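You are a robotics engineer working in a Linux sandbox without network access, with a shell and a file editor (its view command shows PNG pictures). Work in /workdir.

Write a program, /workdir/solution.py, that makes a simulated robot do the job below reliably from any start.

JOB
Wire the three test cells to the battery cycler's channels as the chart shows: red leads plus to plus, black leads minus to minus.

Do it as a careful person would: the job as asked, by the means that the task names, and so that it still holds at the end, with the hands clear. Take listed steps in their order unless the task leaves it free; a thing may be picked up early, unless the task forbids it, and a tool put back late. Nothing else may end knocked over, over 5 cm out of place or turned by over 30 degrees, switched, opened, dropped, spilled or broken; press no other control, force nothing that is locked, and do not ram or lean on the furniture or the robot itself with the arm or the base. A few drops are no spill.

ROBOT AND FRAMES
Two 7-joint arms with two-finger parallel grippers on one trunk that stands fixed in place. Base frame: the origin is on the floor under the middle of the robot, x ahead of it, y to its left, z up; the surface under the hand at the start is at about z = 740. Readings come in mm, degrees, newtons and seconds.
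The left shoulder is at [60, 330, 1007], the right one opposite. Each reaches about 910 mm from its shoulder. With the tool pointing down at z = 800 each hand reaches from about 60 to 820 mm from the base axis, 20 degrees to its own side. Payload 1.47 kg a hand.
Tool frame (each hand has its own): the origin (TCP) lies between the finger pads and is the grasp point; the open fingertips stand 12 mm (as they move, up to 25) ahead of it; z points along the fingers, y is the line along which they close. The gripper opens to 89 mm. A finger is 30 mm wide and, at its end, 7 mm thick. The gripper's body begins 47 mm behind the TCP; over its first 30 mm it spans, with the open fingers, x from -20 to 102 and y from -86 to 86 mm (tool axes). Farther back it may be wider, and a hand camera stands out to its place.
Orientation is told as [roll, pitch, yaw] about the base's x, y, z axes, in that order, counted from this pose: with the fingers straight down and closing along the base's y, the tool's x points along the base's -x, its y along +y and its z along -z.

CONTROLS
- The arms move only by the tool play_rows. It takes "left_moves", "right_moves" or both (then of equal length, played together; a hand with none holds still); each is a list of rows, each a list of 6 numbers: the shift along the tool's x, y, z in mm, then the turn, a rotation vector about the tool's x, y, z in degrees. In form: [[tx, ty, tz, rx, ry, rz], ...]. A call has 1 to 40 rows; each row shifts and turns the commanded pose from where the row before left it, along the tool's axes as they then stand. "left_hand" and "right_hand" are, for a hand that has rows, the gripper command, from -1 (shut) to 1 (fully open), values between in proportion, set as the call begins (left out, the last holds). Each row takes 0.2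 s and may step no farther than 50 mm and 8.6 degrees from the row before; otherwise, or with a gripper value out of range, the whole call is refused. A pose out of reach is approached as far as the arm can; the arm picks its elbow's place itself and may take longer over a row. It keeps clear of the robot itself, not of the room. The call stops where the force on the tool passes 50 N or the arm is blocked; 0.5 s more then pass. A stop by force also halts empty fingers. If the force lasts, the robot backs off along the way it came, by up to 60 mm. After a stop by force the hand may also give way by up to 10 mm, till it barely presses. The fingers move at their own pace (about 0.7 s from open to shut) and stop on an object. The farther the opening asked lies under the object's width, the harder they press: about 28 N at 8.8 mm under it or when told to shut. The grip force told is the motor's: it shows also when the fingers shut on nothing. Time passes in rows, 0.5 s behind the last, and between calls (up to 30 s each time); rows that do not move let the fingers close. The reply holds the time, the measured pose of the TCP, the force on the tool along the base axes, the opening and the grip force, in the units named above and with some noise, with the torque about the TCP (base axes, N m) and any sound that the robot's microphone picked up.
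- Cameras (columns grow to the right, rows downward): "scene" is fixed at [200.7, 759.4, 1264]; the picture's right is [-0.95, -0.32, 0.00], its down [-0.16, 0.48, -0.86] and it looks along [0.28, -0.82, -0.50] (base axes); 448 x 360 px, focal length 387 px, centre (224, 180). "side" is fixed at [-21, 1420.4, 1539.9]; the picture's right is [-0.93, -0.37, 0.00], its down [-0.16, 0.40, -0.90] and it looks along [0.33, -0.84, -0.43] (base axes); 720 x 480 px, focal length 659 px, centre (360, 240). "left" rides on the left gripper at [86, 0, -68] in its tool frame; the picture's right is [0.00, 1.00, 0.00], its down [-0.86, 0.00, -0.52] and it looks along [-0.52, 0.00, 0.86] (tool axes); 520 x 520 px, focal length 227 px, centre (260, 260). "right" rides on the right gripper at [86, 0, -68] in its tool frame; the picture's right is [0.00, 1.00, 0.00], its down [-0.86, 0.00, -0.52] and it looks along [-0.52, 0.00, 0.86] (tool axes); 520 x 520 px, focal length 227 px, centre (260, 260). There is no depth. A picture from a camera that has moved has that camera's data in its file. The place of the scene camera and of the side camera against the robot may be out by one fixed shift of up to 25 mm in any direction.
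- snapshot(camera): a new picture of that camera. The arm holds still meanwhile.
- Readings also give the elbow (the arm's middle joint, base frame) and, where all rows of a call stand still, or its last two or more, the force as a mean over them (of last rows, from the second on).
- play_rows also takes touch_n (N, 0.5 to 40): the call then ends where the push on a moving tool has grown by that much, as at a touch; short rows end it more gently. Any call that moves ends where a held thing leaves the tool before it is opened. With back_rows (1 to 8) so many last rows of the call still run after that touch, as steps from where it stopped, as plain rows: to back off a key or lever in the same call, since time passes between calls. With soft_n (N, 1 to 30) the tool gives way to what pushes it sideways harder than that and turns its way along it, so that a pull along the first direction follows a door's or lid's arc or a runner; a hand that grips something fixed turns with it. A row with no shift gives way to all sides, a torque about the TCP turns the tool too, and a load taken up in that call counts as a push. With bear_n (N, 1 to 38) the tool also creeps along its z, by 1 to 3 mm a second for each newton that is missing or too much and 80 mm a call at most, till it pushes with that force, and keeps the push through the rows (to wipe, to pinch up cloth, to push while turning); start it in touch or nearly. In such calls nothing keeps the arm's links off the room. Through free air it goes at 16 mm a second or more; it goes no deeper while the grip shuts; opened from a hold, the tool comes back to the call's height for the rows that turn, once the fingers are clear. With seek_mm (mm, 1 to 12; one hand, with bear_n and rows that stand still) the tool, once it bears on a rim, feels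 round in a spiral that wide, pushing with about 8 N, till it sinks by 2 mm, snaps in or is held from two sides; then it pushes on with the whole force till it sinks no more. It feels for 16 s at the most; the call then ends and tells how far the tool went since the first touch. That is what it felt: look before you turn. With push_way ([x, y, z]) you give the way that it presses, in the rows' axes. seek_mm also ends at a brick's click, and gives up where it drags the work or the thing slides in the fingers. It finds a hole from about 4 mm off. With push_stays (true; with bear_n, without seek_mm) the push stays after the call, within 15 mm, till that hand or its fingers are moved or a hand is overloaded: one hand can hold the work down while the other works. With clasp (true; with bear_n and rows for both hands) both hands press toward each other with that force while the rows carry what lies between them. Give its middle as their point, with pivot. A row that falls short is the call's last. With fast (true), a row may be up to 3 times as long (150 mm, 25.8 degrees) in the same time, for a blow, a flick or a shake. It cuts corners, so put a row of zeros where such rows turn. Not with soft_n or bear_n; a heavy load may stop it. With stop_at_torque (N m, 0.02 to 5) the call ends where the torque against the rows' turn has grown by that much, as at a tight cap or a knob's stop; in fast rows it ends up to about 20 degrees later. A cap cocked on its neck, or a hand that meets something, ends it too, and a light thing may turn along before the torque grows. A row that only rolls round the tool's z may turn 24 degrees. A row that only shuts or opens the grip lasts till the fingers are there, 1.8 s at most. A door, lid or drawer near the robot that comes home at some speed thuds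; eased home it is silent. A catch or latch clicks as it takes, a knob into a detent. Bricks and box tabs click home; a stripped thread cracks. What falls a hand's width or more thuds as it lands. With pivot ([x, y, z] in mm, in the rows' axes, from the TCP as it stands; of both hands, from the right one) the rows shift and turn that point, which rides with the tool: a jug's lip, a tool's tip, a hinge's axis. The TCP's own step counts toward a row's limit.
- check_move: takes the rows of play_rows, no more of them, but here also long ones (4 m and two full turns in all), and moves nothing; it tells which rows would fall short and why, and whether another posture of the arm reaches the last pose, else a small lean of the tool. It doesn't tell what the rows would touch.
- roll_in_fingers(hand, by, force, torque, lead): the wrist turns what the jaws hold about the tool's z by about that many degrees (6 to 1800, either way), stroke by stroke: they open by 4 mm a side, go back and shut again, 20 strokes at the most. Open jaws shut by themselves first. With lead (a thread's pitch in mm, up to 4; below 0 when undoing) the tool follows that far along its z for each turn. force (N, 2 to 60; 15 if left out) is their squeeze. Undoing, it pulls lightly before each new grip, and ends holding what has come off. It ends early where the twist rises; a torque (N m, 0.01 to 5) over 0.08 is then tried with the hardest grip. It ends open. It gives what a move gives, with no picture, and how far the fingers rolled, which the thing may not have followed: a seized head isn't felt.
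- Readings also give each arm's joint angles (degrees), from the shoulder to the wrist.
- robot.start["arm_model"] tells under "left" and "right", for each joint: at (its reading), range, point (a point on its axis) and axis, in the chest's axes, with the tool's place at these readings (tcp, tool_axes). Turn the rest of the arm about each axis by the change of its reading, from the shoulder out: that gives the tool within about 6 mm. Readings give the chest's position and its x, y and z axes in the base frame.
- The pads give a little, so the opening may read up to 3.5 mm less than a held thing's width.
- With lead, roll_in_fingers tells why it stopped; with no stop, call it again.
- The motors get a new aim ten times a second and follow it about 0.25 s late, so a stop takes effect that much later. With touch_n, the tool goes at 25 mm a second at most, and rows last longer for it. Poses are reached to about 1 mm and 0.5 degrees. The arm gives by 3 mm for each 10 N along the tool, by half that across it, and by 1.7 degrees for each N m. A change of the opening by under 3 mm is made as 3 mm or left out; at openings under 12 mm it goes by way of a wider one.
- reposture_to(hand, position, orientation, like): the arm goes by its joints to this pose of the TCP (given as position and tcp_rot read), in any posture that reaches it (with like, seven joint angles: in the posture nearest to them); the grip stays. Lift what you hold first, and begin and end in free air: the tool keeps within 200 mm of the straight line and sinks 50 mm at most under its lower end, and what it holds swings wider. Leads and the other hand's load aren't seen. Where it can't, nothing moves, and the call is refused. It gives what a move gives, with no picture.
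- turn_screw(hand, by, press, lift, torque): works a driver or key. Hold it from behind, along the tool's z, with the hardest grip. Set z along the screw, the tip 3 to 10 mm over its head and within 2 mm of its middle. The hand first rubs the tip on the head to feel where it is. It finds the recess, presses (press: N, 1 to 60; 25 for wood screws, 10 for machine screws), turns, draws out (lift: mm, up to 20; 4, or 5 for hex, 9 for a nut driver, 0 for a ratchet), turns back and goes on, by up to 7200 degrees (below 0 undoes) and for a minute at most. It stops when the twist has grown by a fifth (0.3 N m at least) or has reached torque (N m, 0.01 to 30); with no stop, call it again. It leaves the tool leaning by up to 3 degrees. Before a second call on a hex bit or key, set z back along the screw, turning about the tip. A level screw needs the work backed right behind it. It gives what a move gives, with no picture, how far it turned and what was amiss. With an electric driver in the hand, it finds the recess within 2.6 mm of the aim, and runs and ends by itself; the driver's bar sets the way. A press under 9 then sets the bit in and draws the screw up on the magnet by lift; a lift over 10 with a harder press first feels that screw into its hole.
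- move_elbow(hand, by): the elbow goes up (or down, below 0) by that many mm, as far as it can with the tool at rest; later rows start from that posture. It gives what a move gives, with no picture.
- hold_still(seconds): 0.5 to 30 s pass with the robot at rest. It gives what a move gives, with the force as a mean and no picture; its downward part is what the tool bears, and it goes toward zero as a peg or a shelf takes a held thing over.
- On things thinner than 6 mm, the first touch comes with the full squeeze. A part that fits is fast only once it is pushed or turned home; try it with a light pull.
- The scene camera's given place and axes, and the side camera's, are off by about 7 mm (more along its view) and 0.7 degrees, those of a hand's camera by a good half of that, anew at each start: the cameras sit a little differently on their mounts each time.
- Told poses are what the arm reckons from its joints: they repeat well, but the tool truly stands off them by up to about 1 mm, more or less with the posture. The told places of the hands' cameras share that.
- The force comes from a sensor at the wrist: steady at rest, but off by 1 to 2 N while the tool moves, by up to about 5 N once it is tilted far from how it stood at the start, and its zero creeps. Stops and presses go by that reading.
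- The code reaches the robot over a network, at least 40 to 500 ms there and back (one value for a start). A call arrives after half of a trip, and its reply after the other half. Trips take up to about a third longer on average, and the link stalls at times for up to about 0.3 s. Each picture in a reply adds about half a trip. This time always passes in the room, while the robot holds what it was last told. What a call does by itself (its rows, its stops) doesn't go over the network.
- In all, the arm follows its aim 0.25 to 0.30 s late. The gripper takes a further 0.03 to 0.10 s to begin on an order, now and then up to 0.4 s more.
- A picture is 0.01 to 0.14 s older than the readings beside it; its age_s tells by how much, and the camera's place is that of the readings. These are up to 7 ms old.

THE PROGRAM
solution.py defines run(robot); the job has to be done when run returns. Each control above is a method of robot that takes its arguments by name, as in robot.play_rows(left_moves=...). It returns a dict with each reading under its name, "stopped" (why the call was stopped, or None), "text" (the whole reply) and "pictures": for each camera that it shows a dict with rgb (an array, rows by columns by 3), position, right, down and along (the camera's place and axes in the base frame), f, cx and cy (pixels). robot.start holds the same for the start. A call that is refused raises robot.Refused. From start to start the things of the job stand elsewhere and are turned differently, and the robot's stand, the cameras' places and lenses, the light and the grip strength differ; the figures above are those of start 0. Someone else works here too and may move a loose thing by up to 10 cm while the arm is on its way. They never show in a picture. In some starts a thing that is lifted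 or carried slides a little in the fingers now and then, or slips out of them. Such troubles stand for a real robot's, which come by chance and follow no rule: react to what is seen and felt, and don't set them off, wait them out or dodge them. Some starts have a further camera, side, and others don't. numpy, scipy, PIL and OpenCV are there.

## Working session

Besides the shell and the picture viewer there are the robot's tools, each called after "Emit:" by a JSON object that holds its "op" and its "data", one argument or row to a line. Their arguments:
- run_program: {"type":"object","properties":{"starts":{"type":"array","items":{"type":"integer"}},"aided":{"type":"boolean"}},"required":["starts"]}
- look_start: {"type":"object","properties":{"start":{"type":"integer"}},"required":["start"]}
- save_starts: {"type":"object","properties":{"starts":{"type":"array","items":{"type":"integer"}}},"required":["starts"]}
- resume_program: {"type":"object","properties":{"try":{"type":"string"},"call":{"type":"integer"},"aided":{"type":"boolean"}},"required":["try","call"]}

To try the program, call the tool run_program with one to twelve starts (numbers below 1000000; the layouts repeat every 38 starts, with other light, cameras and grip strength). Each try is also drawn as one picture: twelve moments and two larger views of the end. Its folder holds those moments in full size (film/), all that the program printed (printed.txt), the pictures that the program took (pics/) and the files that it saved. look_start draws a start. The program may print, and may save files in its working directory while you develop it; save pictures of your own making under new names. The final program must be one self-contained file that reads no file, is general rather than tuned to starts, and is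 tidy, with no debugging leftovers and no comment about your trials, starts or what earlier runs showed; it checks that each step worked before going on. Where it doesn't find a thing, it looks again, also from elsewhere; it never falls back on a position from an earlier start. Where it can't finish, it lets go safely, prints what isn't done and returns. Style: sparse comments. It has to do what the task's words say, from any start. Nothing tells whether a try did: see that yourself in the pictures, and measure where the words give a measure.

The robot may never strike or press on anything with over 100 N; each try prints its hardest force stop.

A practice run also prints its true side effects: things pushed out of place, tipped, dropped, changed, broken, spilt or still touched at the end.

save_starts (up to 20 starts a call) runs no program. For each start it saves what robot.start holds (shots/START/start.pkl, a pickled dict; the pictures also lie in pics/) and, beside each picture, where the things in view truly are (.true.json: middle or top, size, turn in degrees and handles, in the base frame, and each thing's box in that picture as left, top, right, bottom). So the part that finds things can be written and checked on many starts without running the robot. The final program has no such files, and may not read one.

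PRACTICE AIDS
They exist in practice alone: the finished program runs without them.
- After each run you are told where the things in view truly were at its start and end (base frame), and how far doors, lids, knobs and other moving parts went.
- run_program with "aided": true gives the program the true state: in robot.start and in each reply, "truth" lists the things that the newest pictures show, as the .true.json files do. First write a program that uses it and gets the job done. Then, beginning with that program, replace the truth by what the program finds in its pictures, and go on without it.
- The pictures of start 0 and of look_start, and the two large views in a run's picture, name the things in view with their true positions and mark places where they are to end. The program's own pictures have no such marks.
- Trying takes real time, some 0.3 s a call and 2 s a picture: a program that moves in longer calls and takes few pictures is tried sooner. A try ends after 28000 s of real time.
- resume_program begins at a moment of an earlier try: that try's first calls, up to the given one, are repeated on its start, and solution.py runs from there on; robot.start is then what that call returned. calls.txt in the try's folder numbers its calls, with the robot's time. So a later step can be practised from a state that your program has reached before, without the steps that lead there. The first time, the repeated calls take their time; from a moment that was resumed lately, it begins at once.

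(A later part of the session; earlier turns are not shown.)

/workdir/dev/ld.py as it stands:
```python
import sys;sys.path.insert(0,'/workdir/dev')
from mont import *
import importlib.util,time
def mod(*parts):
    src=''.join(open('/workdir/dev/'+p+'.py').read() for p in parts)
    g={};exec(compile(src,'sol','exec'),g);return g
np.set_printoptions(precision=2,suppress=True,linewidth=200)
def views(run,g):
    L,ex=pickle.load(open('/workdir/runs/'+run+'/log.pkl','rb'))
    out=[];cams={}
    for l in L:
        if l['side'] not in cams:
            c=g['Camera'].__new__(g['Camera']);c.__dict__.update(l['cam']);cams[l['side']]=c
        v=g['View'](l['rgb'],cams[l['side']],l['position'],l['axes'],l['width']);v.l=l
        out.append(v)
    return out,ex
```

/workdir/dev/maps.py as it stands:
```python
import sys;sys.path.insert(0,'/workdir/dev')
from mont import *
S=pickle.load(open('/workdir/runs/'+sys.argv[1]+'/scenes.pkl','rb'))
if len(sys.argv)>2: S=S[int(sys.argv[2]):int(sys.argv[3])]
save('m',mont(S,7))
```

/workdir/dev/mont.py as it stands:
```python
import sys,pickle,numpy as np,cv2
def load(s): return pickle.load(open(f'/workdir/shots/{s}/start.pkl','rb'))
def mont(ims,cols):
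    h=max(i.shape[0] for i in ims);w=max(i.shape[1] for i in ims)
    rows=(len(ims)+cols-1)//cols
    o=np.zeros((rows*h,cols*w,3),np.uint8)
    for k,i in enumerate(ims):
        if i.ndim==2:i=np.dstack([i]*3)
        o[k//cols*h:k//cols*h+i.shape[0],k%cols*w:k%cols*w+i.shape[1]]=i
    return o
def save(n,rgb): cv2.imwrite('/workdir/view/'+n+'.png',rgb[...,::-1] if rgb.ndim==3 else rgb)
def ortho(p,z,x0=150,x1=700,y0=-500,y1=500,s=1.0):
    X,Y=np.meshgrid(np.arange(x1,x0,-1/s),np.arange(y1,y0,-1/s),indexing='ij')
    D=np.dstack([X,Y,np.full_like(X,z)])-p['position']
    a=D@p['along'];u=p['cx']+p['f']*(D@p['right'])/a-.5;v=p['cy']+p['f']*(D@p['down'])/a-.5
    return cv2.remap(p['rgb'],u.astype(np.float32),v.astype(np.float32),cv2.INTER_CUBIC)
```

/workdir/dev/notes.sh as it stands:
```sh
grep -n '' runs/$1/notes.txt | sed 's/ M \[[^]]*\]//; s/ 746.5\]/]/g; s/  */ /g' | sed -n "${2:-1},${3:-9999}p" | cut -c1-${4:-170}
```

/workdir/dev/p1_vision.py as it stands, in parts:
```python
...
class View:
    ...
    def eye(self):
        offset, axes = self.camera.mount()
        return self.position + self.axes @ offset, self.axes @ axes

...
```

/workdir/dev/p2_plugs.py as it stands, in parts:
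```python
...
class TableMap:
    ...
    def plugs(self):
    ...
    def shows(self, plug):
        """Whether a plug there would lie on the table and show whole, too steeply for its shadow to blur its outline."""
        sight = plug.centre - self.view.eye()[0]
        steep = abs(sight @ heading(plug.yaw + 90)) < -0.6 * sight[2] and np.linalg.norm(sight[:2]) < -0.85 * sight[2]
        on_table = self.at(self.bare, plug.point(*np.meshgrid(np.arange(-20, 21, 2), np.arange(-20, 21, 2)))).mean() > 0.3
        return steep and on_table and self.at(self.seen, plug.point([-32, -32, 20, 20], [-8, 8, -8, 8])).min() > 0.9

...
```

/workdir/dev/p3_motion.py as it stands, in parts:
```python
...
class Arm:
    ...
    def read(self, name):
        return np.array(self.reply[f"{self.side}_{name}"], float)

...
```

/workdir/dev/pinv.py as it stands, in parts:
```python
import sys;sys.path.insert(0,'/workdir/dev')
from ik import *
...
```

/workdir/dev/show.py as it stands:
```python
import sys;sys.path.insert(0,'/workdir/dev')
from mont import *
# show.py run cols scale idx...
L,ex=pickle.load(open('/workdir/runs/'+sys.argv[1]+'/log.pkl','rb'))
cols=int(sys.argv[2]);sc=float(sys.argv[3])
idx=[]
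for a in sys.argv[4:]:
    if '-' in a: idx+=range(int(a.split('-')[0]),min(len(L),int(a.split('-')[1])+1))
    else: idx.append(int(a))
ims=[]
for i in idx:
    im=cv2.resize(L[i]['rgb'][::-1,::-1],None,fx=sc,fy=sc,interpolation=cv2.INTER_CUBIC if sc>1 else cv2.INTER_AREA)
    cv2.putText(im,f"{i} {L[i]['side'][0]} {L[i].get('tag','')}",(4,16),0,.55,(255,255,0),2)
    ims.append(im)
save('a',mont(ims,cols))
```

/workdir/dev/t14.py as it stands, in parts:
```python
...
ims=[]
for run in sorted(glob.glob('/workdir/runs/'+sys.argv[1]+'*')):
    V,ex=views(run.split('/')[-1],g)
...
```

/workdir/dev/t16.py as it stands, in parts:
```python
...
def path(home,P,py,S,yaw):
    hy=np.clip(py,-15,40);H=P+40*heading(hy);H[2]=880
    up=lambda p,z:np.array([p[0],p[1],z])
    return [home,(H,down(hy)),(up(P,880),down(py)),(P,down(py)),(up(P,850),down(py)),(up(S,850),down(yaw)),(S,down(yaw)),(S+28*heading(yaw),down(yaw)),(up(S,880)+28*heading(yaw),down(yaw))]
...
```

```bash
cd /workdir && cat > dev/t20.py <<'EOF'
from ld import *
g=mod('p1_vision','p2_plugs')
V,ex=views('017_start7',g)
P=[g['Panel'](n,p) for n,p in zip((4,8,4),ex)]
TM=g['TableMap']; shows=TM.shows
for i in list(range(46,52))+list(range(83,92)):
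    v=V[i]; t=TM(v,P)
    TM.shows=lambda s,p:True
    ps=t.plugs()
    TM.shows=shows
    print(i,v.eye()[0].round(),[(p.colour[0],p.centre[:2].round(),round(p.yaw),float(round(p.score,2)),bool(t.shows(p))) for p in ps])
    print('   ',[(x['centre'],x['yaw']+90,x['tilt']) for x in (v.l['truth'] or []) if 'red banana' in x['name'] and x['centre'][2]<770])
EOF
cd dev && python3 t20.py 2>&1 | sed 's/array//g' | cut -c1-330
```

```text
46 [451. 169. 951.] [('b', ([584., 103.]), -3, 0.94, False), ('r', ([493., 133.]), -77, 0.93, True), ('r', ([501., 304.]), -174, 0.67, False)]
    [([497.0, 305.0, 747.0], 23.0, 90), ([494.0, 132.0, 750.0], -76.0, 78)]
47 [373. 229. 951.] [('r', ([472., 316.]), 33, 0.9, True), ('r', ([372., 205.]), -112, 0.47, True)]
    [([475.0, 317.0, 747.0], 33.0, 90), ([373.0, 175.0, 750.0], 260.0, 91)]
48 [402. 296. 951.] [('r', ([472., 316.]), 33, 0.88, True), ('r', ([370., 172.]), -85, 0.55, True), ('r', ([372., 202.]), -110, 0.5, True), ('r', ([478., 165.]), 38, 0.47, False)]
    [([475.0, 317.0, 747.0], 33.0, 90), ([373.0, 175.0, 750.0], 260.0, 91)]
49 [313. 187. 951.] [('r', ([474., 318.]), 35, 0.73, False), ('r', ([375., 179.]), -96, 0.58, True), ('r', ([538., 316.]), -3, 0.45, False)]
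    [([475.0, 317.0, 747.0], 33.0, 90), ([373.0, 175.0, 750.0], 260.0, 91)]
50 [303. 286. 952.] [('r', ([473., 317.]), 32, 0.8, True), ('r', ([376., 175.]), -94, 0.6, True)]
    [([475.0, 317.0, 747.0], 33.0, 90), ([373.0, 175.0, 750.0], 260.0, 91)]
51 [407. 202. 951.] [('r', ([472., 316.]), 35, 0.87, True), ('r', ([371., 198.]), -109, 0.53, True), ('r', ([369., 173.]), -87, 0.5, True), ('r', ([600., 221.]), 13, 0.48, False)]
    [([475.0, 317.0, 747.0], 33.0, 90), ([373.0, 175.0, 750.0], 260.0, 91)]
83 [374. 228. 948.] [('r', ([545., 202.]), -97, 0.55, False), ('r', ([436., 166.]), -4, 0.52, True), ('r', ([508., 182.]), 37, 0.51, True), ('r', ([409., 143.]), -148, 0.51, True), ('r', ([579., 295.]), 51, 0.48, False)]
    [([412.0, 145.0, 748.0], 42.0, 81)]
84 [402. 295. 948.] [('r', ([440., 164.]), -9, 0.58, False), ('r', ([478., 177.]), 16, 0.55, False), ('r', ([550., 239.]), -112, 0.51, False), ('r', ([410., 143.]), -149, 0.46, False)]
    [([412.0, 145.0, 748.0], 42.0, 81)]
85 [313. 187. 948.] []
    [([412.0, 145.0, 748.0], 42.0, 81)]
86 [303. 286. 947.] []
    [([412.0, 145.0, 748.0], 42.0, 81)]
87 [408. 202. 948.] [('r', ([409., 143.]), -146, 0.58, True), ('r', ([524., 190.]), -2, 0.5, True), ('r', ([571., 178.]), -23, 0.5, False), ('r', ([538., 205.]), -94, 0.49, False), ('r', ([600., 220.]), 15, 0.48, False)]
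    [([412.0, 145.0, 748.0], 42.0, 81)]
88 [ 375.  160. 1001.] [('r', ([563.,  85.]), -31, 0.66, False), ('r', ([528., 196.]), -156, 0.58, True), ('r', ([410., 144.]), -144, 0.55, True)]
    [([412.0, 145.0, 748.0], 42.0, 81)]
89 [ 266.  160. 1001.] []
    [([412.0, 145.0, 748.0], 42.0, 81)]
90 [ 374.  310. 1001.] [('r', ([440., 164.]), -7, 0.58, True), ('r', ([507., 177.]), 34, 0.5, False), ('r', ([542.,  81.]), -38, 0.47, False), ('r', ([409., 142.]), -150, 0.46, False)]
    [([412.0, 145.0, 748.0], 42.0, 81)]
91 [ 266.  310. 1002.] [('b', ([223., 248.]), -33, 0.66, False), ('r', ([425., 160.]), 39, 0.53, False)]
    [([412.0, 145.0, 748.0], 42.0, 81)]
```

```bash
cd /workdir && grep -n "SHIFT\|=====\|TROUBLE\|^at \|moved\|carry\|BAD" runs/017_start3/notes.txt | sed 's/ 746.5\]/]/g; s/  */ /g' | cut -c1-170; python3 dev/maps.py 017_start3
```

```text
32:===== black [501.9 -95.2] -> CH 3 - 103.5
34:at black [499.8 -94.5] -13.6 96.4 blocked 0.0 0.0
41:===== red [545. 32.3] -> CH 3 + 133.2
43:at red [545. 31. ] 6.8 100.0 blocked 0.0 0.0
51:===== black [490.1 75.6] -> CH 1 - 163.6
54:at black [493.5 77. ] 7.7 99.9 blocked 0.0 0.0
62:===== black [486.4 127.9] -> cell B - 196.5
64:at black [495. 138.7] 21.0 99.9 blocked 0.0 0.0
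71:===== red [464.4 215.6] -> CH 1 + 223.9
73:at red [464.9 215.3] -16.6 99.9 blocked 0.0 0.0
81:===== red [480.1 265. ] -> cell B + 255.7
83:at red [493.7 270.7] 39.4 99.4 blocked 0.0 0.0
90:===== red [547.4 -20.8] -> cell A + 286.4
92:at red [557.7 -27.9] 28.4 99.8 blocked 0.0 0.0
99:===== black [ 496.6 -143.1 ] -> cell A - 325.4
101:moved black [ 496.6 -143.1 ] [ 536.5 -178.4 ] -6.0 75.8
104:at black [ 534.8 -176.6 ] -5.3 57.4 blocked 151.4 140.1
105:SHIFT black [ 534.8 -176.6 ] -5.3 hold [ 510.9 -174.4 ] -5.3 20.0 True 3.1 goal [ 482.7 -146.1 ] 0.0 12.6
111:at black [ 517. -160.4 ] -8.4 96.2 blocked 0.0 0.0
118:===== black [ 499.4 -339.9 ] -> cell D - 399.4
121:at black [ 499.9 -340.3 ] -23.5 96.2 blocked 0.0 0.0
128:===== red [ 542.3 -194.1 ] -> CH 4 + 429.5
130:moved black [ 522.2 -291.5 ] [ 549.4 -280.9 ] -13.3 99.6
131:at red [ 540. -197. ] 28.4 99.6 blocked 0.0 0.0
138:===== red [ 563. -229.4 ] -> cell D + 456.3
140:at red [ 569.2 -226.6 ] 38.4 99.7 blocked 0.0 0.0
147:===== black [ 559. -276.9 ] -> CH 4 - 485.1
149:moved black [ 559. -276.9 ] [ 589.6 -371.5 ] -31.5 97.4
151:at black [ 588.2 -369.7 ] -40.6 75.2 blocked 572.7 511.6
152:SHIFT black [ 588.2 -369.7 ] -40.6 hold [ 521.4 -322.5 ] -28.6 14.0 False 172.6 goal [ 533.4 -193.1 ] 0.0 72.2
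157:at black [ 591. -362.7 ] -33.6 99.9 blocked 692.2 520.0
158:SHIFT black [ 591. -362.7 ] -33.6 hold [ 514.6 -311.6 ] -27.6 14.0 False 80.0 goal [ 523.2 -181.9 ] 0.0 72.1
163:at black [ 592.6 -364.6 ] -33.6 98.5 blocked 751.6 520.0
164:SHIFT black [ 592.6 -364.6 ] -33.6 hold [ 526.1 -316.7 ] -30.6 14.0 False 128.0 goal [ 505.2 -188.4 ] 0.0 84.5
169:at black [ 596.4 -363.3 ] -30.9 99.5 blocked 845.1 520.0
170:SHIFT black [ 596.4 -363.3 ] -30.9 hold [ 561.2 -340.4 ] -36.9 14.0 False 201.7 goal [ 464.5 -427.3 ] 0.0 116.8
174:at black [ 605.2 -367.6 ] -36.8 73.3 blocked 1137.8 520.0
175:SHIFT black [ 605.2 -367.6 ] -36.8 hold [ 549. -322.9 ] -30.8 14.0 False 328.7 goal [ 512.2 -229.9 ] 0.0 171.1
180:at black [ 607.7 -362.7 ] -31.7 79.4 blocked 1146.8 520.0
181:SHIFT black [ 607.7 -362.7 ] -31.7 hold [ 522.3 -307.4 ] -8.7 24.9 False 221.8 goal [ 495. -180.3 ] 0.0 145.7
187:at black [ 601.4 -343.9 ] -34.4 59.9 blocked 1193.8 520.0
188:SHIFT black [ 601.4 -343.9 ] -34.4 hold [ 511.8 -297.8 ] 3.6 24.9 False 338.0 goal [ 505.5 -167.9 ] 0.0 135.7
192:TROUBLE a black plug couldn't be got clear of the cords
193:===== black [ 596. -333.8 ] -> CH 4 - 607.0
195:at black [ 607.7 -327.6 ] -42.2 78.3 blocked 804.3 520.0
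196:SHIFT black [ 607.7 -327.6 ] -42.2 hold [ 574.8 -301.7 ] -30.2 14.0 False 62.3 goal [ 537.8 -208.8 ] 0.0 54.8
201:at black [ 608.3 -347.4 ] -39.4 74.1 blocked 1353.9 520.0
202:SHIFT black [ 608.3 -347.4 ] -39.4 hold [ 502.8 -291.9 ] 4.6 24.9 False 335.2 goal [ 372.9 -296.9 ] 0.0 170.7
207:at black [ 603.3 -349.7 ] -33.3 89.7 blocked 996.0 520.0
208:SHIFT black [ 603.3 -349.7 ] -33.3 hold [ 552.7 -314. ] -36.3 14.0 False 359.0 goal [ 530.6 -185.9 ] 0.0 78.5
214:at black [ 603.3 -340.6 ] -31.2 80.1 blocked 1194.1 520.0
215:SHIFT black [ 603.3 -340.6 ] -31.2 hold [ 507.9 -284.6 ] 0.8 24.9 False 291.1 goal [ 377.9 -283.7 ] 0.0 129.3
220:at black [ 601.2 -346.1 ] -29.5 66.4 blocked 920.7 520.0
221:SHIFT black [ 601.2 -346.1 ] -29.5 hold [ 566.8 -322.5 ] -38.5 14.0 False 324.3 goal [ 543. -194.7 ] 0.0 80.4
226:at black [ 586.9 -290.6 ] -20.1 82.0 blocked 109.5 0.0
227:SHIFT black [ 586.9 -290.6 ] -20.1 hold [ 592.5 -292.7 ] -20.1 20.0 True 28.3 goal [ 555. -227.7 ] 8.1 25.4
232:moved black [ 549.1 -226.5 ] [ 561.5 -249.9 ] 1.7 94.3
233:at black [ 561.5 -249.9 ] 1.7 94.3 blocked 108.3 0.0
234:SHIFT black [ 561.5 -249.9 ] 1.7 hold [ 577.5 -249.4 ] 1.7 20.0 True 0.0 goal [ 591.5 -225.2 ] 0.0 10.4
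238:TROUBLE a black plug couldn't be got clear of the cords
239:===== black [ 575.5 -225.7 ] -> CH 4 - 721.1
241:at black [ 572.2 -231.9 ] 10.6 96.7 blocked 2.3 0.0
```

View /workdir/view/m.png

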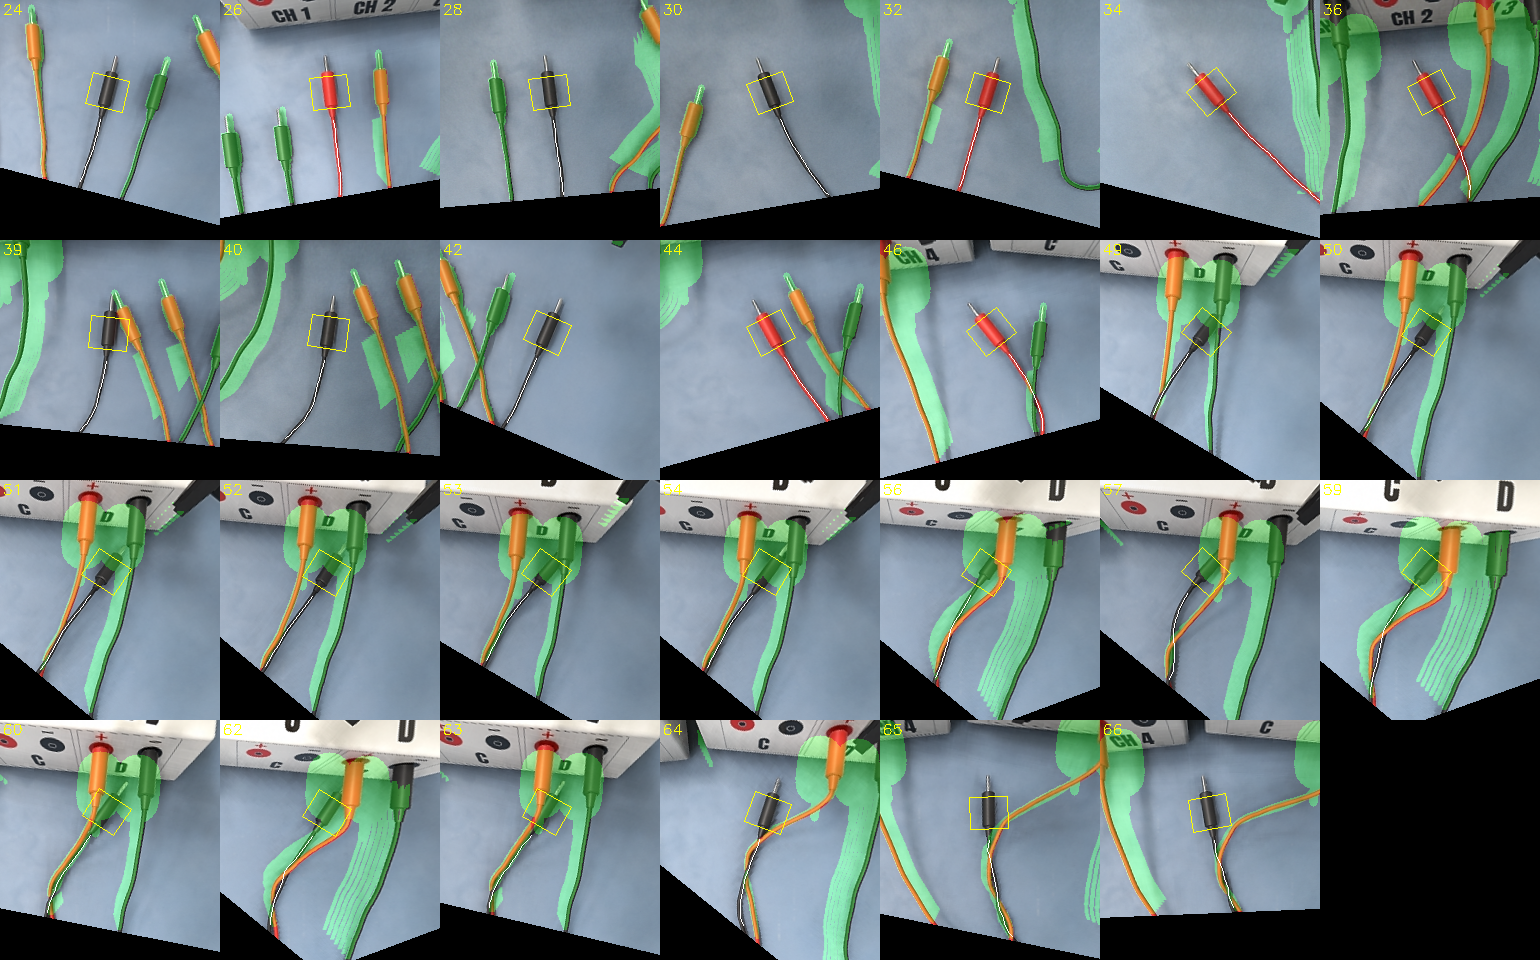

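```bash
cd /workdir && sh dev/notes.sh 017_start3 147 236 200 | grep -v "^[0-9]*:at \|pic " | sed 's/stopped in row/STOP/; s/(right hand): the force on the tool changed by as much as was asked.*//'
```

```text
147:===== black [ 559. -276.9 ] -> CH 4 - 485.1
149:moved black [ 559. -276.9 ] [ 589.6 -371.5 ] -31.5 97.4
152:SHIFT black [ 588.2 -369.7 ] -40.6 hold [ 521.4 -322.5 ] -28.6 14.0 False 172.6 goal [ 533.4 -193.1 ] 0.0 72.2
153:down 495.9 r [521.6, -323.2, 765.1] [0.0, 0.1, -28.5] F [0.3, 0.3, 0.4] w 13.6 0.1
154:held 497.0 r [522.3, -323.2, 765.3] [0.0, 0.1, -28.5] F [1.0, 0.3, 0.2] w 3.2 27.9
155:drawn 500.0 r [528.5, -297.5, 769.5] [0.1, -0.1, -28.9] F [2.2, -1.4, 0.5] w 3.2 28.1 STOP 2 
158:SHIFT black [ 591. -362.7 ] -33.6 hold [ 514.6 -311.6 ] -27.6 14.0 False 80.0 goal [ 523.2 -181.9 ] 0.0 72.1
159:down 511.5 r [515.2, -312.0, 765.2] [0.3, 0.1, -27.5] F [0.3, 0.0, -0.1] w 14.0 0.0
160:held 512.5 r [515.2, -312.1, 765.1] [0.3, 0.1, -27.5] F [0.2, 0.4, 0.3] w 2.8 27.6
161:drawn 515.3 r [520.9, -289.9, 770.8] [0.4, -0.3, -27.9] F [2.5, -1.3, 0.9] w 2.8 27.8 STOP 1 
164:SHIFT black [ 592.6 -364.6 ] -33.6 hold [ 526.1 -316.7 ] -30.6 14.0 False 128.0 goal [ 505.2 -188.4 ] 0.0 84.5
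165:down 527.5 r [526.4, -317.9, 765.1] [-0.1, -0.2, -30.5] F [0.2, 0.4, -0.2] w 14.0 0.0
166:held 533.2 r [526.4, -317.9, 765.1] [-0.1, -0.2, -30.5] F [1.1, 0.0, 0.0] w 4.3 27.3
167:drawn 535.6 r [527.4, -304.8, 770.3] [-0.1, -0.3, -30.5] F [3.6, -1.6, 1.0] w 4.3 28.1 STOP 1 
170:SHIFT black [ 596.4 -363.3 ] -30.9 hold [ 561.2 -340.4 ] -36.9 14.0 False 201.7 goal [ 464.5 -427.3 ] 0.0 116.8
171:down 547.5 r [561.1, -340.6, 772.5] [0.0, 0.0, -37.1] F [0.1, 0.2, 2.1] w 13.2 0.0 STOP 2 
172:down 548.6 r [561.1, -340.7, 771.5] [0.1, 0.0, -36.6] F [0.0, -0.1, 2.9] w 13.2 0.0 STOP 1 
175:SHIFT black [ 605.2 -367.6 ] -36.8 hold [ 549. -322.9 ] -30.8 14.0 False 328.7 goal [ 512.2 -229.9 ] 0.0 171.1
176:down 558.9 r [549.0, -322.4, 765.1] [-0.1, -0.3, -31.0] F [0.3, 0.2, 0.2] w 14.4 0.1
177:held 560.0 r [549.0, -322.8, 765.4] [-0.1, -0.3, -31.0] F [0.3, 0.5, 0.4] w 3.2 27.7
178:drawn 562.5 r [546.4, -309.9, 770.6] [0.0, -0.9, -31.3] F [2.8, -1.0, 1.7] w 3.2 27.6 STOP 1 
181:SHIFT black [ 607.7 -362.7 ] -31.7 hold [ 522.3 -307.4 ] -8.7 24.9 False 221.8 goal [ 495. -180.3 ] 0.0 145.7
182:down 574.6 r [521.6, -307.3, 765.4] [0.1, -0.2, -8.5] F [0.5, 0.4, 0.1] w 25.2 0.1
183:held 580.3 r [521.6, -307.6, 765.3] [0.1, -0.2, -8.5] F [0.4, 0.3, -0.2] w 5.2 27.8
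184:drawn 582.8 r [521.7, -293.9, 770.7] [0.1, -0.3, -8.8] F [2.8, -1.3, 1.3] w 5.2 28.0 STOP 1 
188:SHIFT black [ 601.4 -343.9 ] -34.4 hold [ 511.8 -297.8 ] 3.6 24.9 False 338.0 goal [ 505.5 -167.9 ] 0.0 135.7
189:down 598.3 r [512.0, -298.2, 765.8] [-0.2, 0.0, 3.7] F [0.1, 0.4, 0.5] w 25.2 0.1
190:held 599.5 r [512.1, -298.4, 765.9] [-0.1, -0.1, 3.7] F [0.2, 0.2, 0.4] w 4.8 27.8
191:drawn 602.2 r [514.5, -283.1, 770.3] [-0.5, -0.7, 3.0] F [3.0, -2.3, 1.8] w 4.8 28.0 STOP 1 
192:TROUBLE a black plug couldn't be got clear of the cords
193:===== black [ 596. -333.8 ] -> CH 4 - 607.0
196:SHIFT black [ 607.7 -327.6 ] -42.2 hold [ 574.8 -301.7 ] -30.2 14.0 False 62.3 goal [ 537.8 -208.8 ] 0.0 54.8
197:down 615.5 r [576.3, -301.4, 768.4] [0.1, 0.0, -30.1] F [-0.2, 0.1, 1.9] w 13.6 0.3 STOP 2 
198:down 616.7 r [575.9, -301.5, 768.4] [0.1, 0.0, -30.1] F [0.3, 0.3, 2.0] w 13.6 0.1 STOP 1 
202:SHIFT black [ 608.3 -347.4 ] -39.4 hold [ 502.8 -291.9 ] 4.6 24.9 False 335.2 goal [ 372.9 -296.9 ] 0.0 170.7
203:down 630.2 r [502.1, -291.7, 765.2] [-0.1, 0.0, 4.7] F [0.3, 0.3, 0.5] w 24.8 0.1
204:held 631.5 r [502.1, -291.7, 765.3] [-0.1, 0.0, 4.7] F [0.4, 0.1, 0.3] w 3.6 27.7
205:drawn 634.1 r [488.1, -294.3, 770.8] [-0.2, -0.4, 4.4] F [3.3, -1.1, 1.4] w 3.6 27.6 STOP 1 
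208:SHIFT black [ 603.3 -349.7 ] -33.3 hold [ 552.7 -314. ] -36.3 14.0 False 359.0 goal [ 530.6 -185.9 ] 0.0 78.5
209:down 646.3 r [552.7, -315.2, 765.3] [-0.2, 0.1, -36.0] F [0.0, 0.0, 0.4] w 13.6 0.0
210:held 647.3 r [552.6, -315.1, 765.1] [-0.2, 0.1, -36.0] F [0.3, 0.3, 0.4] w 3.2 28.0
211:drawn 649.9 r [553.3, -301.9, 771.7] [-0.1, -0.6, -36.4] F [2.2, -1.9, 1.6] w 3.2 28.3 STOP 1 
215:SHIFT black [ 603.3 -340.6 ] -31.2 hold [ 507.9 -284.6 ] 0.8 24.9 False 291.1 goal [ 377.9 -283.7 ] 0.0 129.3
216:down 664.9 r [508.5, -284.4, 765.0] [-0.1, -0.2, 0.7] F [0.2, 0.0, 0.2] w 25.2 0.1
217:held 666.2 r [508.6, -284.5, 765.2] [-0.1, -0.2, 0.7] F [0.5, -0.2, 0.6] w 3.6 27.9
218:drawn 668.6 r [498.7, -286.3, 770.5] [-0.2, -0.5, 0.5] F [3.0, -1.7, 1.0] w 3.6 28.3 STOP 1 
221:SHIFT black [ 601.2 -346.1 ] -29.5 hold [ 566.8 -322.5 ] -38.5 14.0 False 324.3 goal [ 543. -194.7 ] 0.0 80.4
222:down 681.0 r [566.8, -322.5, 765.0] [-0.1, 0.1, -38.2] F [0.3, 0.1, 0.5] w 13.6 0.0
223:held 682.0 r [567.3, -322.8, 765.2] [-0.1, 0.0, -38.5] F [1.1, 0.1, 0.5] w 6.4 27.6
224:drawn 686.5 r [556.4, -262.1, 768.9] [-0.1, -0.2, -38.8] F [1.2, -2.8, 0.7] w 6.4 27.6 STOP 3 
227:SHIFT black [ 586.9 -290.6 ] -20.1 hold [ 592.5 -292.7 ] -20.1 20.0 True 28.3 goal [ 555. -227.7 ] 8.1 25.4
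228:down 697.4 r [592.7, -292.4, 766.1] [-0.1, 0.0, -19.9] F [-0.1, 0.3, 0.8] w 18.8 0.2
229:held 698.5 r [592.5, -292.5, 766.1] [-0.1, 0.0, -19.9] F [-0.2, 0.1, 0.8] w 12.7 27.7
230:drawn 703.0 r [555.1, -227.5, 769.0] [-0.2, -0.1, -11.8] F [0.6, -0.4, 0.2] w 12.7 27.8
232:moved black [ 549.1 -226.5 ] [ 561.5 -249.9 ] 1.7 94.3
234:SHIFT black [ 561.5 -249.9 ] 1.7 hold [ 577.5 -249.4 ] 1.7 20.0 True 0.0 goal [ 591.5 -225.2 ] 0.0 10.4
235:down 713.5 r [577.3, -249.1, 766.2] [0.3, 0.0, 1.8] F [0.1, -0.1, 0.4] w 21.6 0.1
236:held 714.6 r [577.2, -249.0, 766.1] [0.3, 0.0, 1.8] F [0.0, -0.1, 0.5] w 12.7 28.0
```

```bash
cd /workdir && for s in 17 4 18; do echo "#### $s"; grep -n -B7 "TROUBLE\|BAD" runs/017_start$s/notes.txt | sed 's/ M \[[^]]*\]//; s/ 746.5\]/]/g; s/  */ /g; s/stopped in row/STOP/; s/hand): the force on the tool changed by as much as was asked.*//' | cut -c1-170; done
```

```text
#### 17
133-held 408.7 r [505.8, -73.5, 766.5] [0.3, -0.1, -75.1] F [0.2, 0.0, 0.3] w 12.8 21.2
134-drawn 413.8 r [432.3, -94.8, 771.5] [0.4, -0.5, -23.9] F [3.9, 0.0, 0.4] w 12.8 22.2 STOP 8 (right 
135-[pic 43 right hover t=420]
136-at red [420.2 -83.7] -68.9 99.4 blocked 0.0 0.0
137-down 426.4 r [419.7, -79.4, 766.1] [-0.2, -0.1, -69.0] F [0.2, 0.0, 0.0] w 21.5 0.0
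138-held 427.4 r [419.7, -79.3, 766.1] [-0.1, 0.0, -69.0] F [-0.1, 0.0, 0.1] w 12.8 21.8
139-[pic 44 right plug_in t=439]
140:TROUBLE CH 3 + didn't show ahead of the pin
141-===== red [420.2 -83.7] -> CH 3 + 454.6
142-[pic 45 right hover t=457]
143-at red [420.8 -83.6] -68.5 99.7 blocked 0.0 0.0
144-down 463.3 r [420.3, -79.4, 769.2] [0.2, 0.0, -68.6] F [0.6, 0.1, 1.3] w 18.8 0.1 STOP 2 (right 
145-down 464.4 r [419.7, -79.6, 769.3] [0.4, 0.0, -68.7] F [0.5, 0.4, 1.2] w 18.8 0.3 STOP 1 (right 
146:BAD GRIP 464.4 r [419.7, -79.6, 769.3] [0.4, 0.0, -68.7] F [0.5, 0.4, 1.2] w 18.8 0.3 STOP 1 (right 
--
157-[pic 48 right plug_in t=506]
158-home 525.4 r [540.5, -399.3, 959.4] [-0.1, -0.1, -39.9] F [0.2, -0.2, 0.3] w 21.5 0.1
159-[pic 49 right find_boxes t=530]
160-home 532.7 r [540.2, -401.4, 959.5] [0.2, 0.2, -40.0] F [0.2, -0.2, 0.1] w 88.5 0.0
161-[pic 50 right face_view t=538]
162-[pic 51 right face_view t=541]
163-[pic 52 right face_view t=545]
164:TROUBLE CH 3 + didn't show ahead of the pin
--
168-down 555.5 r [381.9, -102.8, 765.5] [-0.1, -0.1, -49.6] F [0.3, 0.0, 0.4] w 20.5 0.0
169-held 556.5 r [381.9, -102.8, 765.6] [0.0, -0.1, -49.6] F [0.3, -0.1, 0.3] w 12.8 21.7
170-[pic 54 right plug_in t=570]
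171-bore [0. 0.3 0. ] tip [-38.5 0. 19.1]
172-in 6.7 572.2 r [538.8, -102.4, 807.5] [-0.1, 0.5, -1.9] F [-4.1, -0.5, -2.3] w 12.8 21.7
173-push 24 11.9 574.1 r [544.1, -102.5, 808.2] [-0.4, 1.0, -2.0] F [1.1, 0.6, -3.0] w 12.8 22.0 STOP 5 (right 
174-[pic 55 right plug_in t=577]
175:TROUBLE a plug didn't go home in CH 3 +
#### 4
116-[pic 42 right hover t=403]
117-at red [505.3 14.5] -26.6 99.4 blocked 44.1 93.3
118-SHIFT red [505.3 14.5] -26.6 hold [501.8 16.3] -26.6 20.0 True 44.1 goal [448.6 2.1] 14.6 38.6
119-down 409.9 r [502.0, 15.7, 766.5] [0.1, 0.2, -26.9] F [0.5, 0.0, -0.3] w 18.9 0.0
120-held 411.1 r [502.0, 15.7, 766.7] [0.1, 0.1, -26.9] F [0.6, -0.2, -0.1] w 12.8 25.1
121-drawn 415.0 r [449.2, 2.2, 769.8] [0.0, 0.0, -12.3] F [1.2, -0.2, -0.6] w 12.8 25.0
122-carry stop 425.1 r [521.5, -85.4, 850.0] [0.5, 0.2, -4.3] F [0.7, 3.8, -2.6] w 12.8 25.1 STOP 4 (right 
123:TROUBLE a red lead caught on something
#### 18
152-drawn 559.8 r [434.4, 32.5, 769.6] [0.1, -0.1, -18.7] F [0.1, 0.6, 0.0] w 12.9 28.3 STOP 6 (right 
153-[pic 49 right hover t=566]
154-moved red [444.9 30.7] [462.2 43.9] -4.0 99.7
155-at red [462.2 43.9] -4.0 99.7 blocked 0.0 0.0
156-down 573.0 r [458.1, 44.3, 765.5] [0.0, -0.2, -3.8] F [-0.3, 0.0, 0.1] w 19.6 0.1
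157-held 574.3 r [458.5, 44.2, 765.7] [0.0, -0.2, -3.8] F [-0.1, -0.1, 0.1] w 12.9 27.6
158-carry stop 581.2 r [462.3, 17.4, 850.0] [0.0, -0.2, -3.9] F [0.6, 3.9, -0.8] w 12.9 27.2 STOP 2 (right 
159:TROUBLE a red lead caught on something
```

```bash
cd /workdir && python3 dev/show.py 017_start17 4 0.8 41-48 53-56; cp view/a.png view/b.png;  python3 dev/show.py 017_start4 4 0.8 41-44; cp view/a.png view/c.png; python3 dev/show.py 017_start18 4 0.8 47-50; python3 -c "
import cv2,numpy as np
a=[cv2.imread('view/%s.png'%n) for n in 'ca']
cv2.imwrite('view/c.png',np.vstack(a))"
```

```text
(no output)
```

View /workdir/view/b.png

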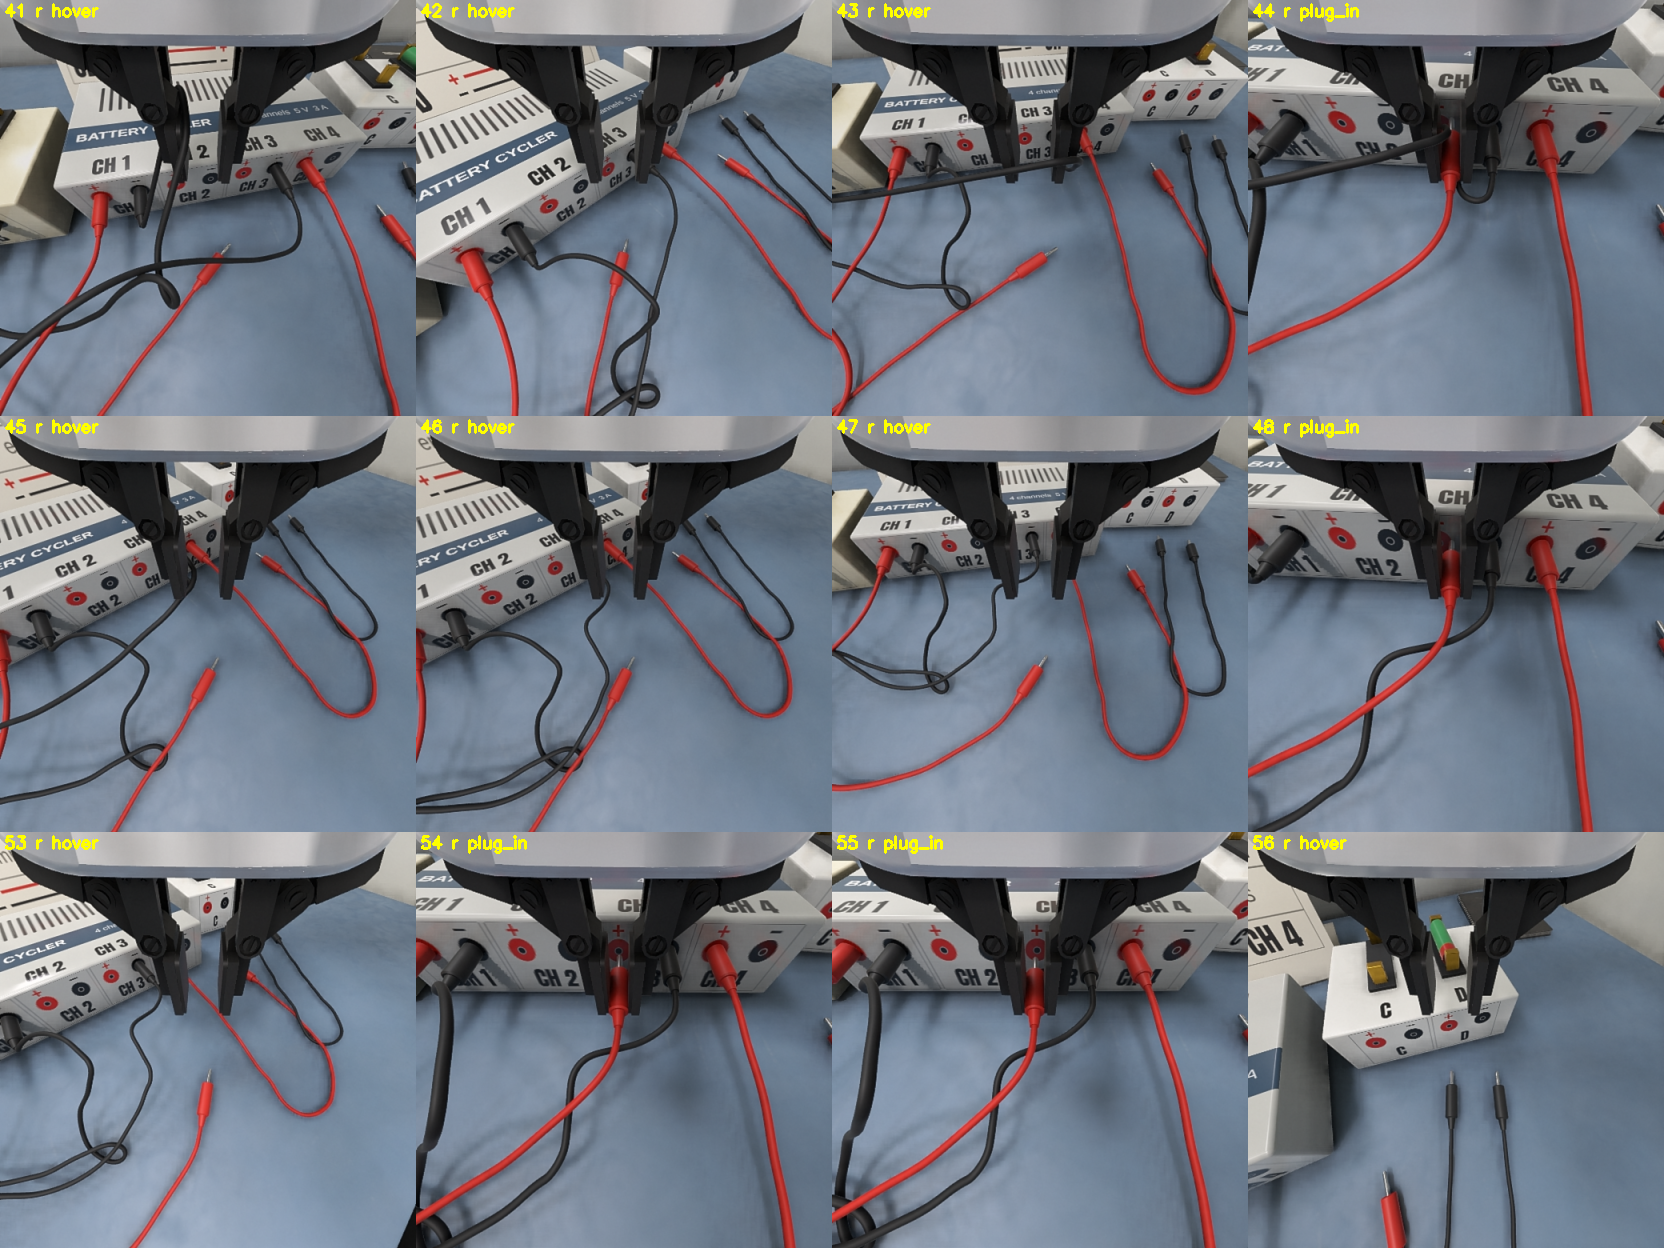

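View /workdir/view/c.png

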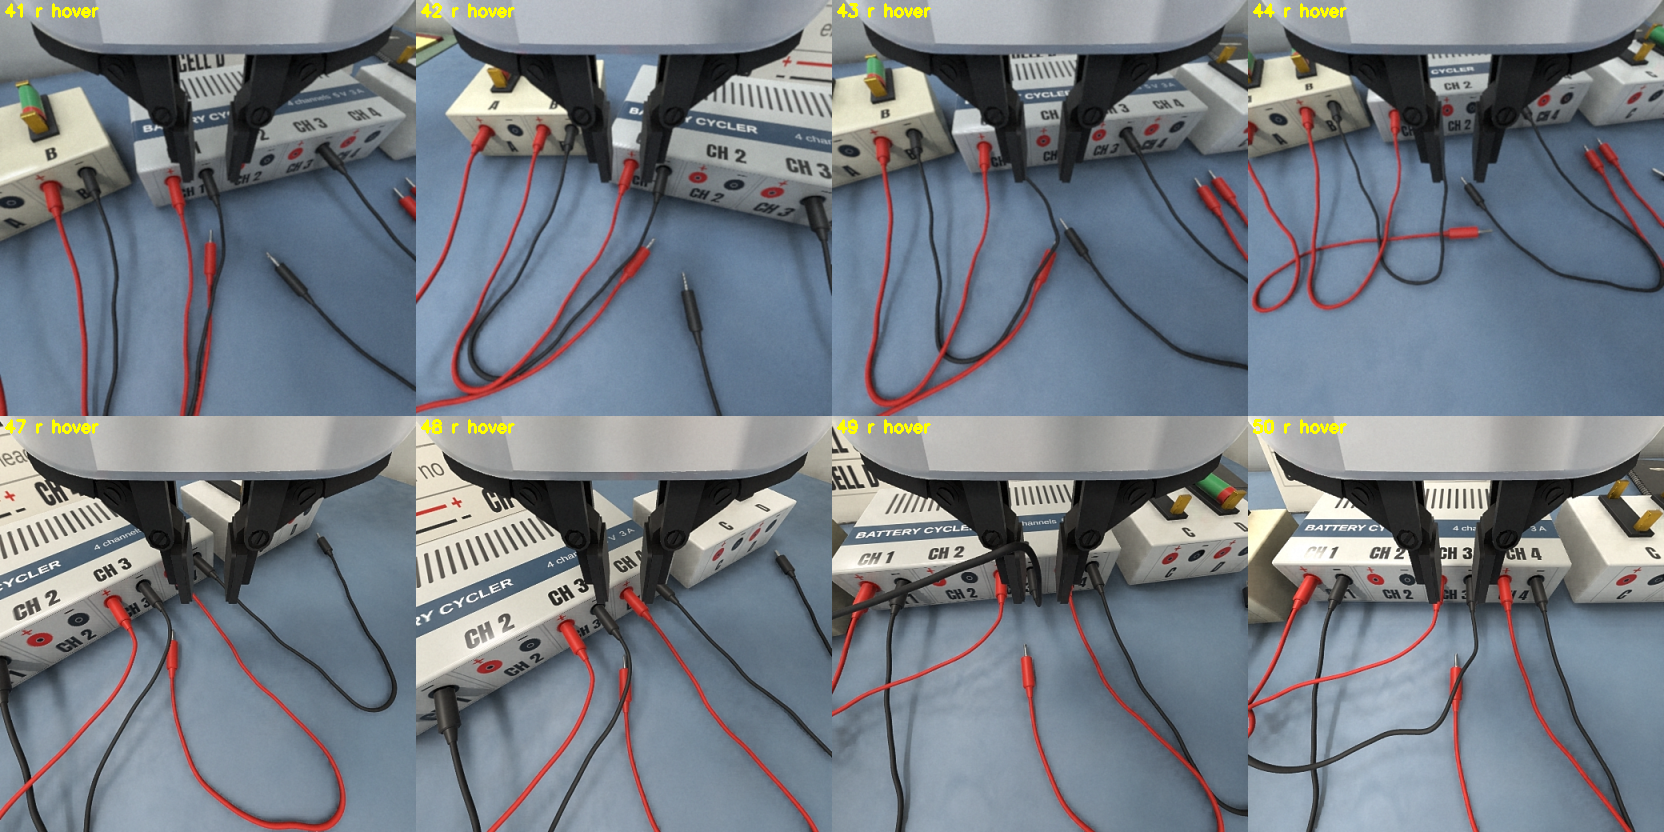

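```bash
cd /workdir && cat > dev/blocked.py <<'EOF'
import sys,glob,re;sys.path.insert(0,'/workdir/dev')
from mont import *
ims=[]
for r in sorted(glob.glob('/workdir/runs/'+sys.argv[1]+'_*'),key=lambda s:int(s.split('start')[-1])):
    S=pickle.load(open(r+'/scenes.pkl','rb'));k=-1;order=[];first=False
    L=open(r+'/notes.txt').read().split('\n')
    for n,l in enumerate(L):
        if l.startswith('====='):
            name=l.split('-> ')[1].rsplit(' ',1)[0].replace('cell ','').replace(' ','').replace('CH','')
            if not order or order[-1][0]!=name: order.append([name,0]);first=True
        if l.startswith('at '): k+=1
        if l.startswith('SHIFT'):
            order[-1][1]+=1
            if first:
                im=S[k].copy();cv2.putText(im,r.split('start')[-1]+' '+name,(60,14),0,.55,(255,255,255),2);ims.append(im);first=False
        if l.startswith('TROUBLE'): order[-1][0]+=''; order[-1].append('!')
    print(r.split('_')[-1],' '.join(o[0]+(f'({o[1]})' if o[1] else '')+''.join(o[2:]) for o in order))
save('m',mont(ims,7))
EOF
python3 dev/blocked.py 017
```

```text
start2 3- 3+ 1- 1+ B- B+ A+ A- 4+ 4- D- D+
start3 3- 3+ 1- B- 1+ B+ A+ A-(1) D- 4+ D+ 4-(14)!!
start4 B- 1- 1+ B+ A+ 3- D- 3+(5)! 4+ 4- D+ A-(1)
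start6 3- B- 1- 3+ 1+ B+ A+ A- 4+ 4- D- D+
start7 D- B- B+ A+ 4+ 3- D+ A-(1)! 3+(1)! 1- 4-(1) 1+(1) 3+!
start8 B+ A+ 1+(4) 3- 1- B- 3+(1) A-(1) D- 4+ 4- D+
start9 3- 3+ B+ B- 1- 1+ A+(3) A- 4+ 4- D+(3) D-
start10 B+ 3- 3+ B- 1- 1+ A+(1) A- 4+ 4- D+ D-
start17 B+ B- 1- 1+ A+ 3- A- 4+ 3+(4)!!! 4- D- D+ 3+
start18 3- 3+ B+ B- 1- 1+ A+ A- 4+ 4- D+(4)! D-
```

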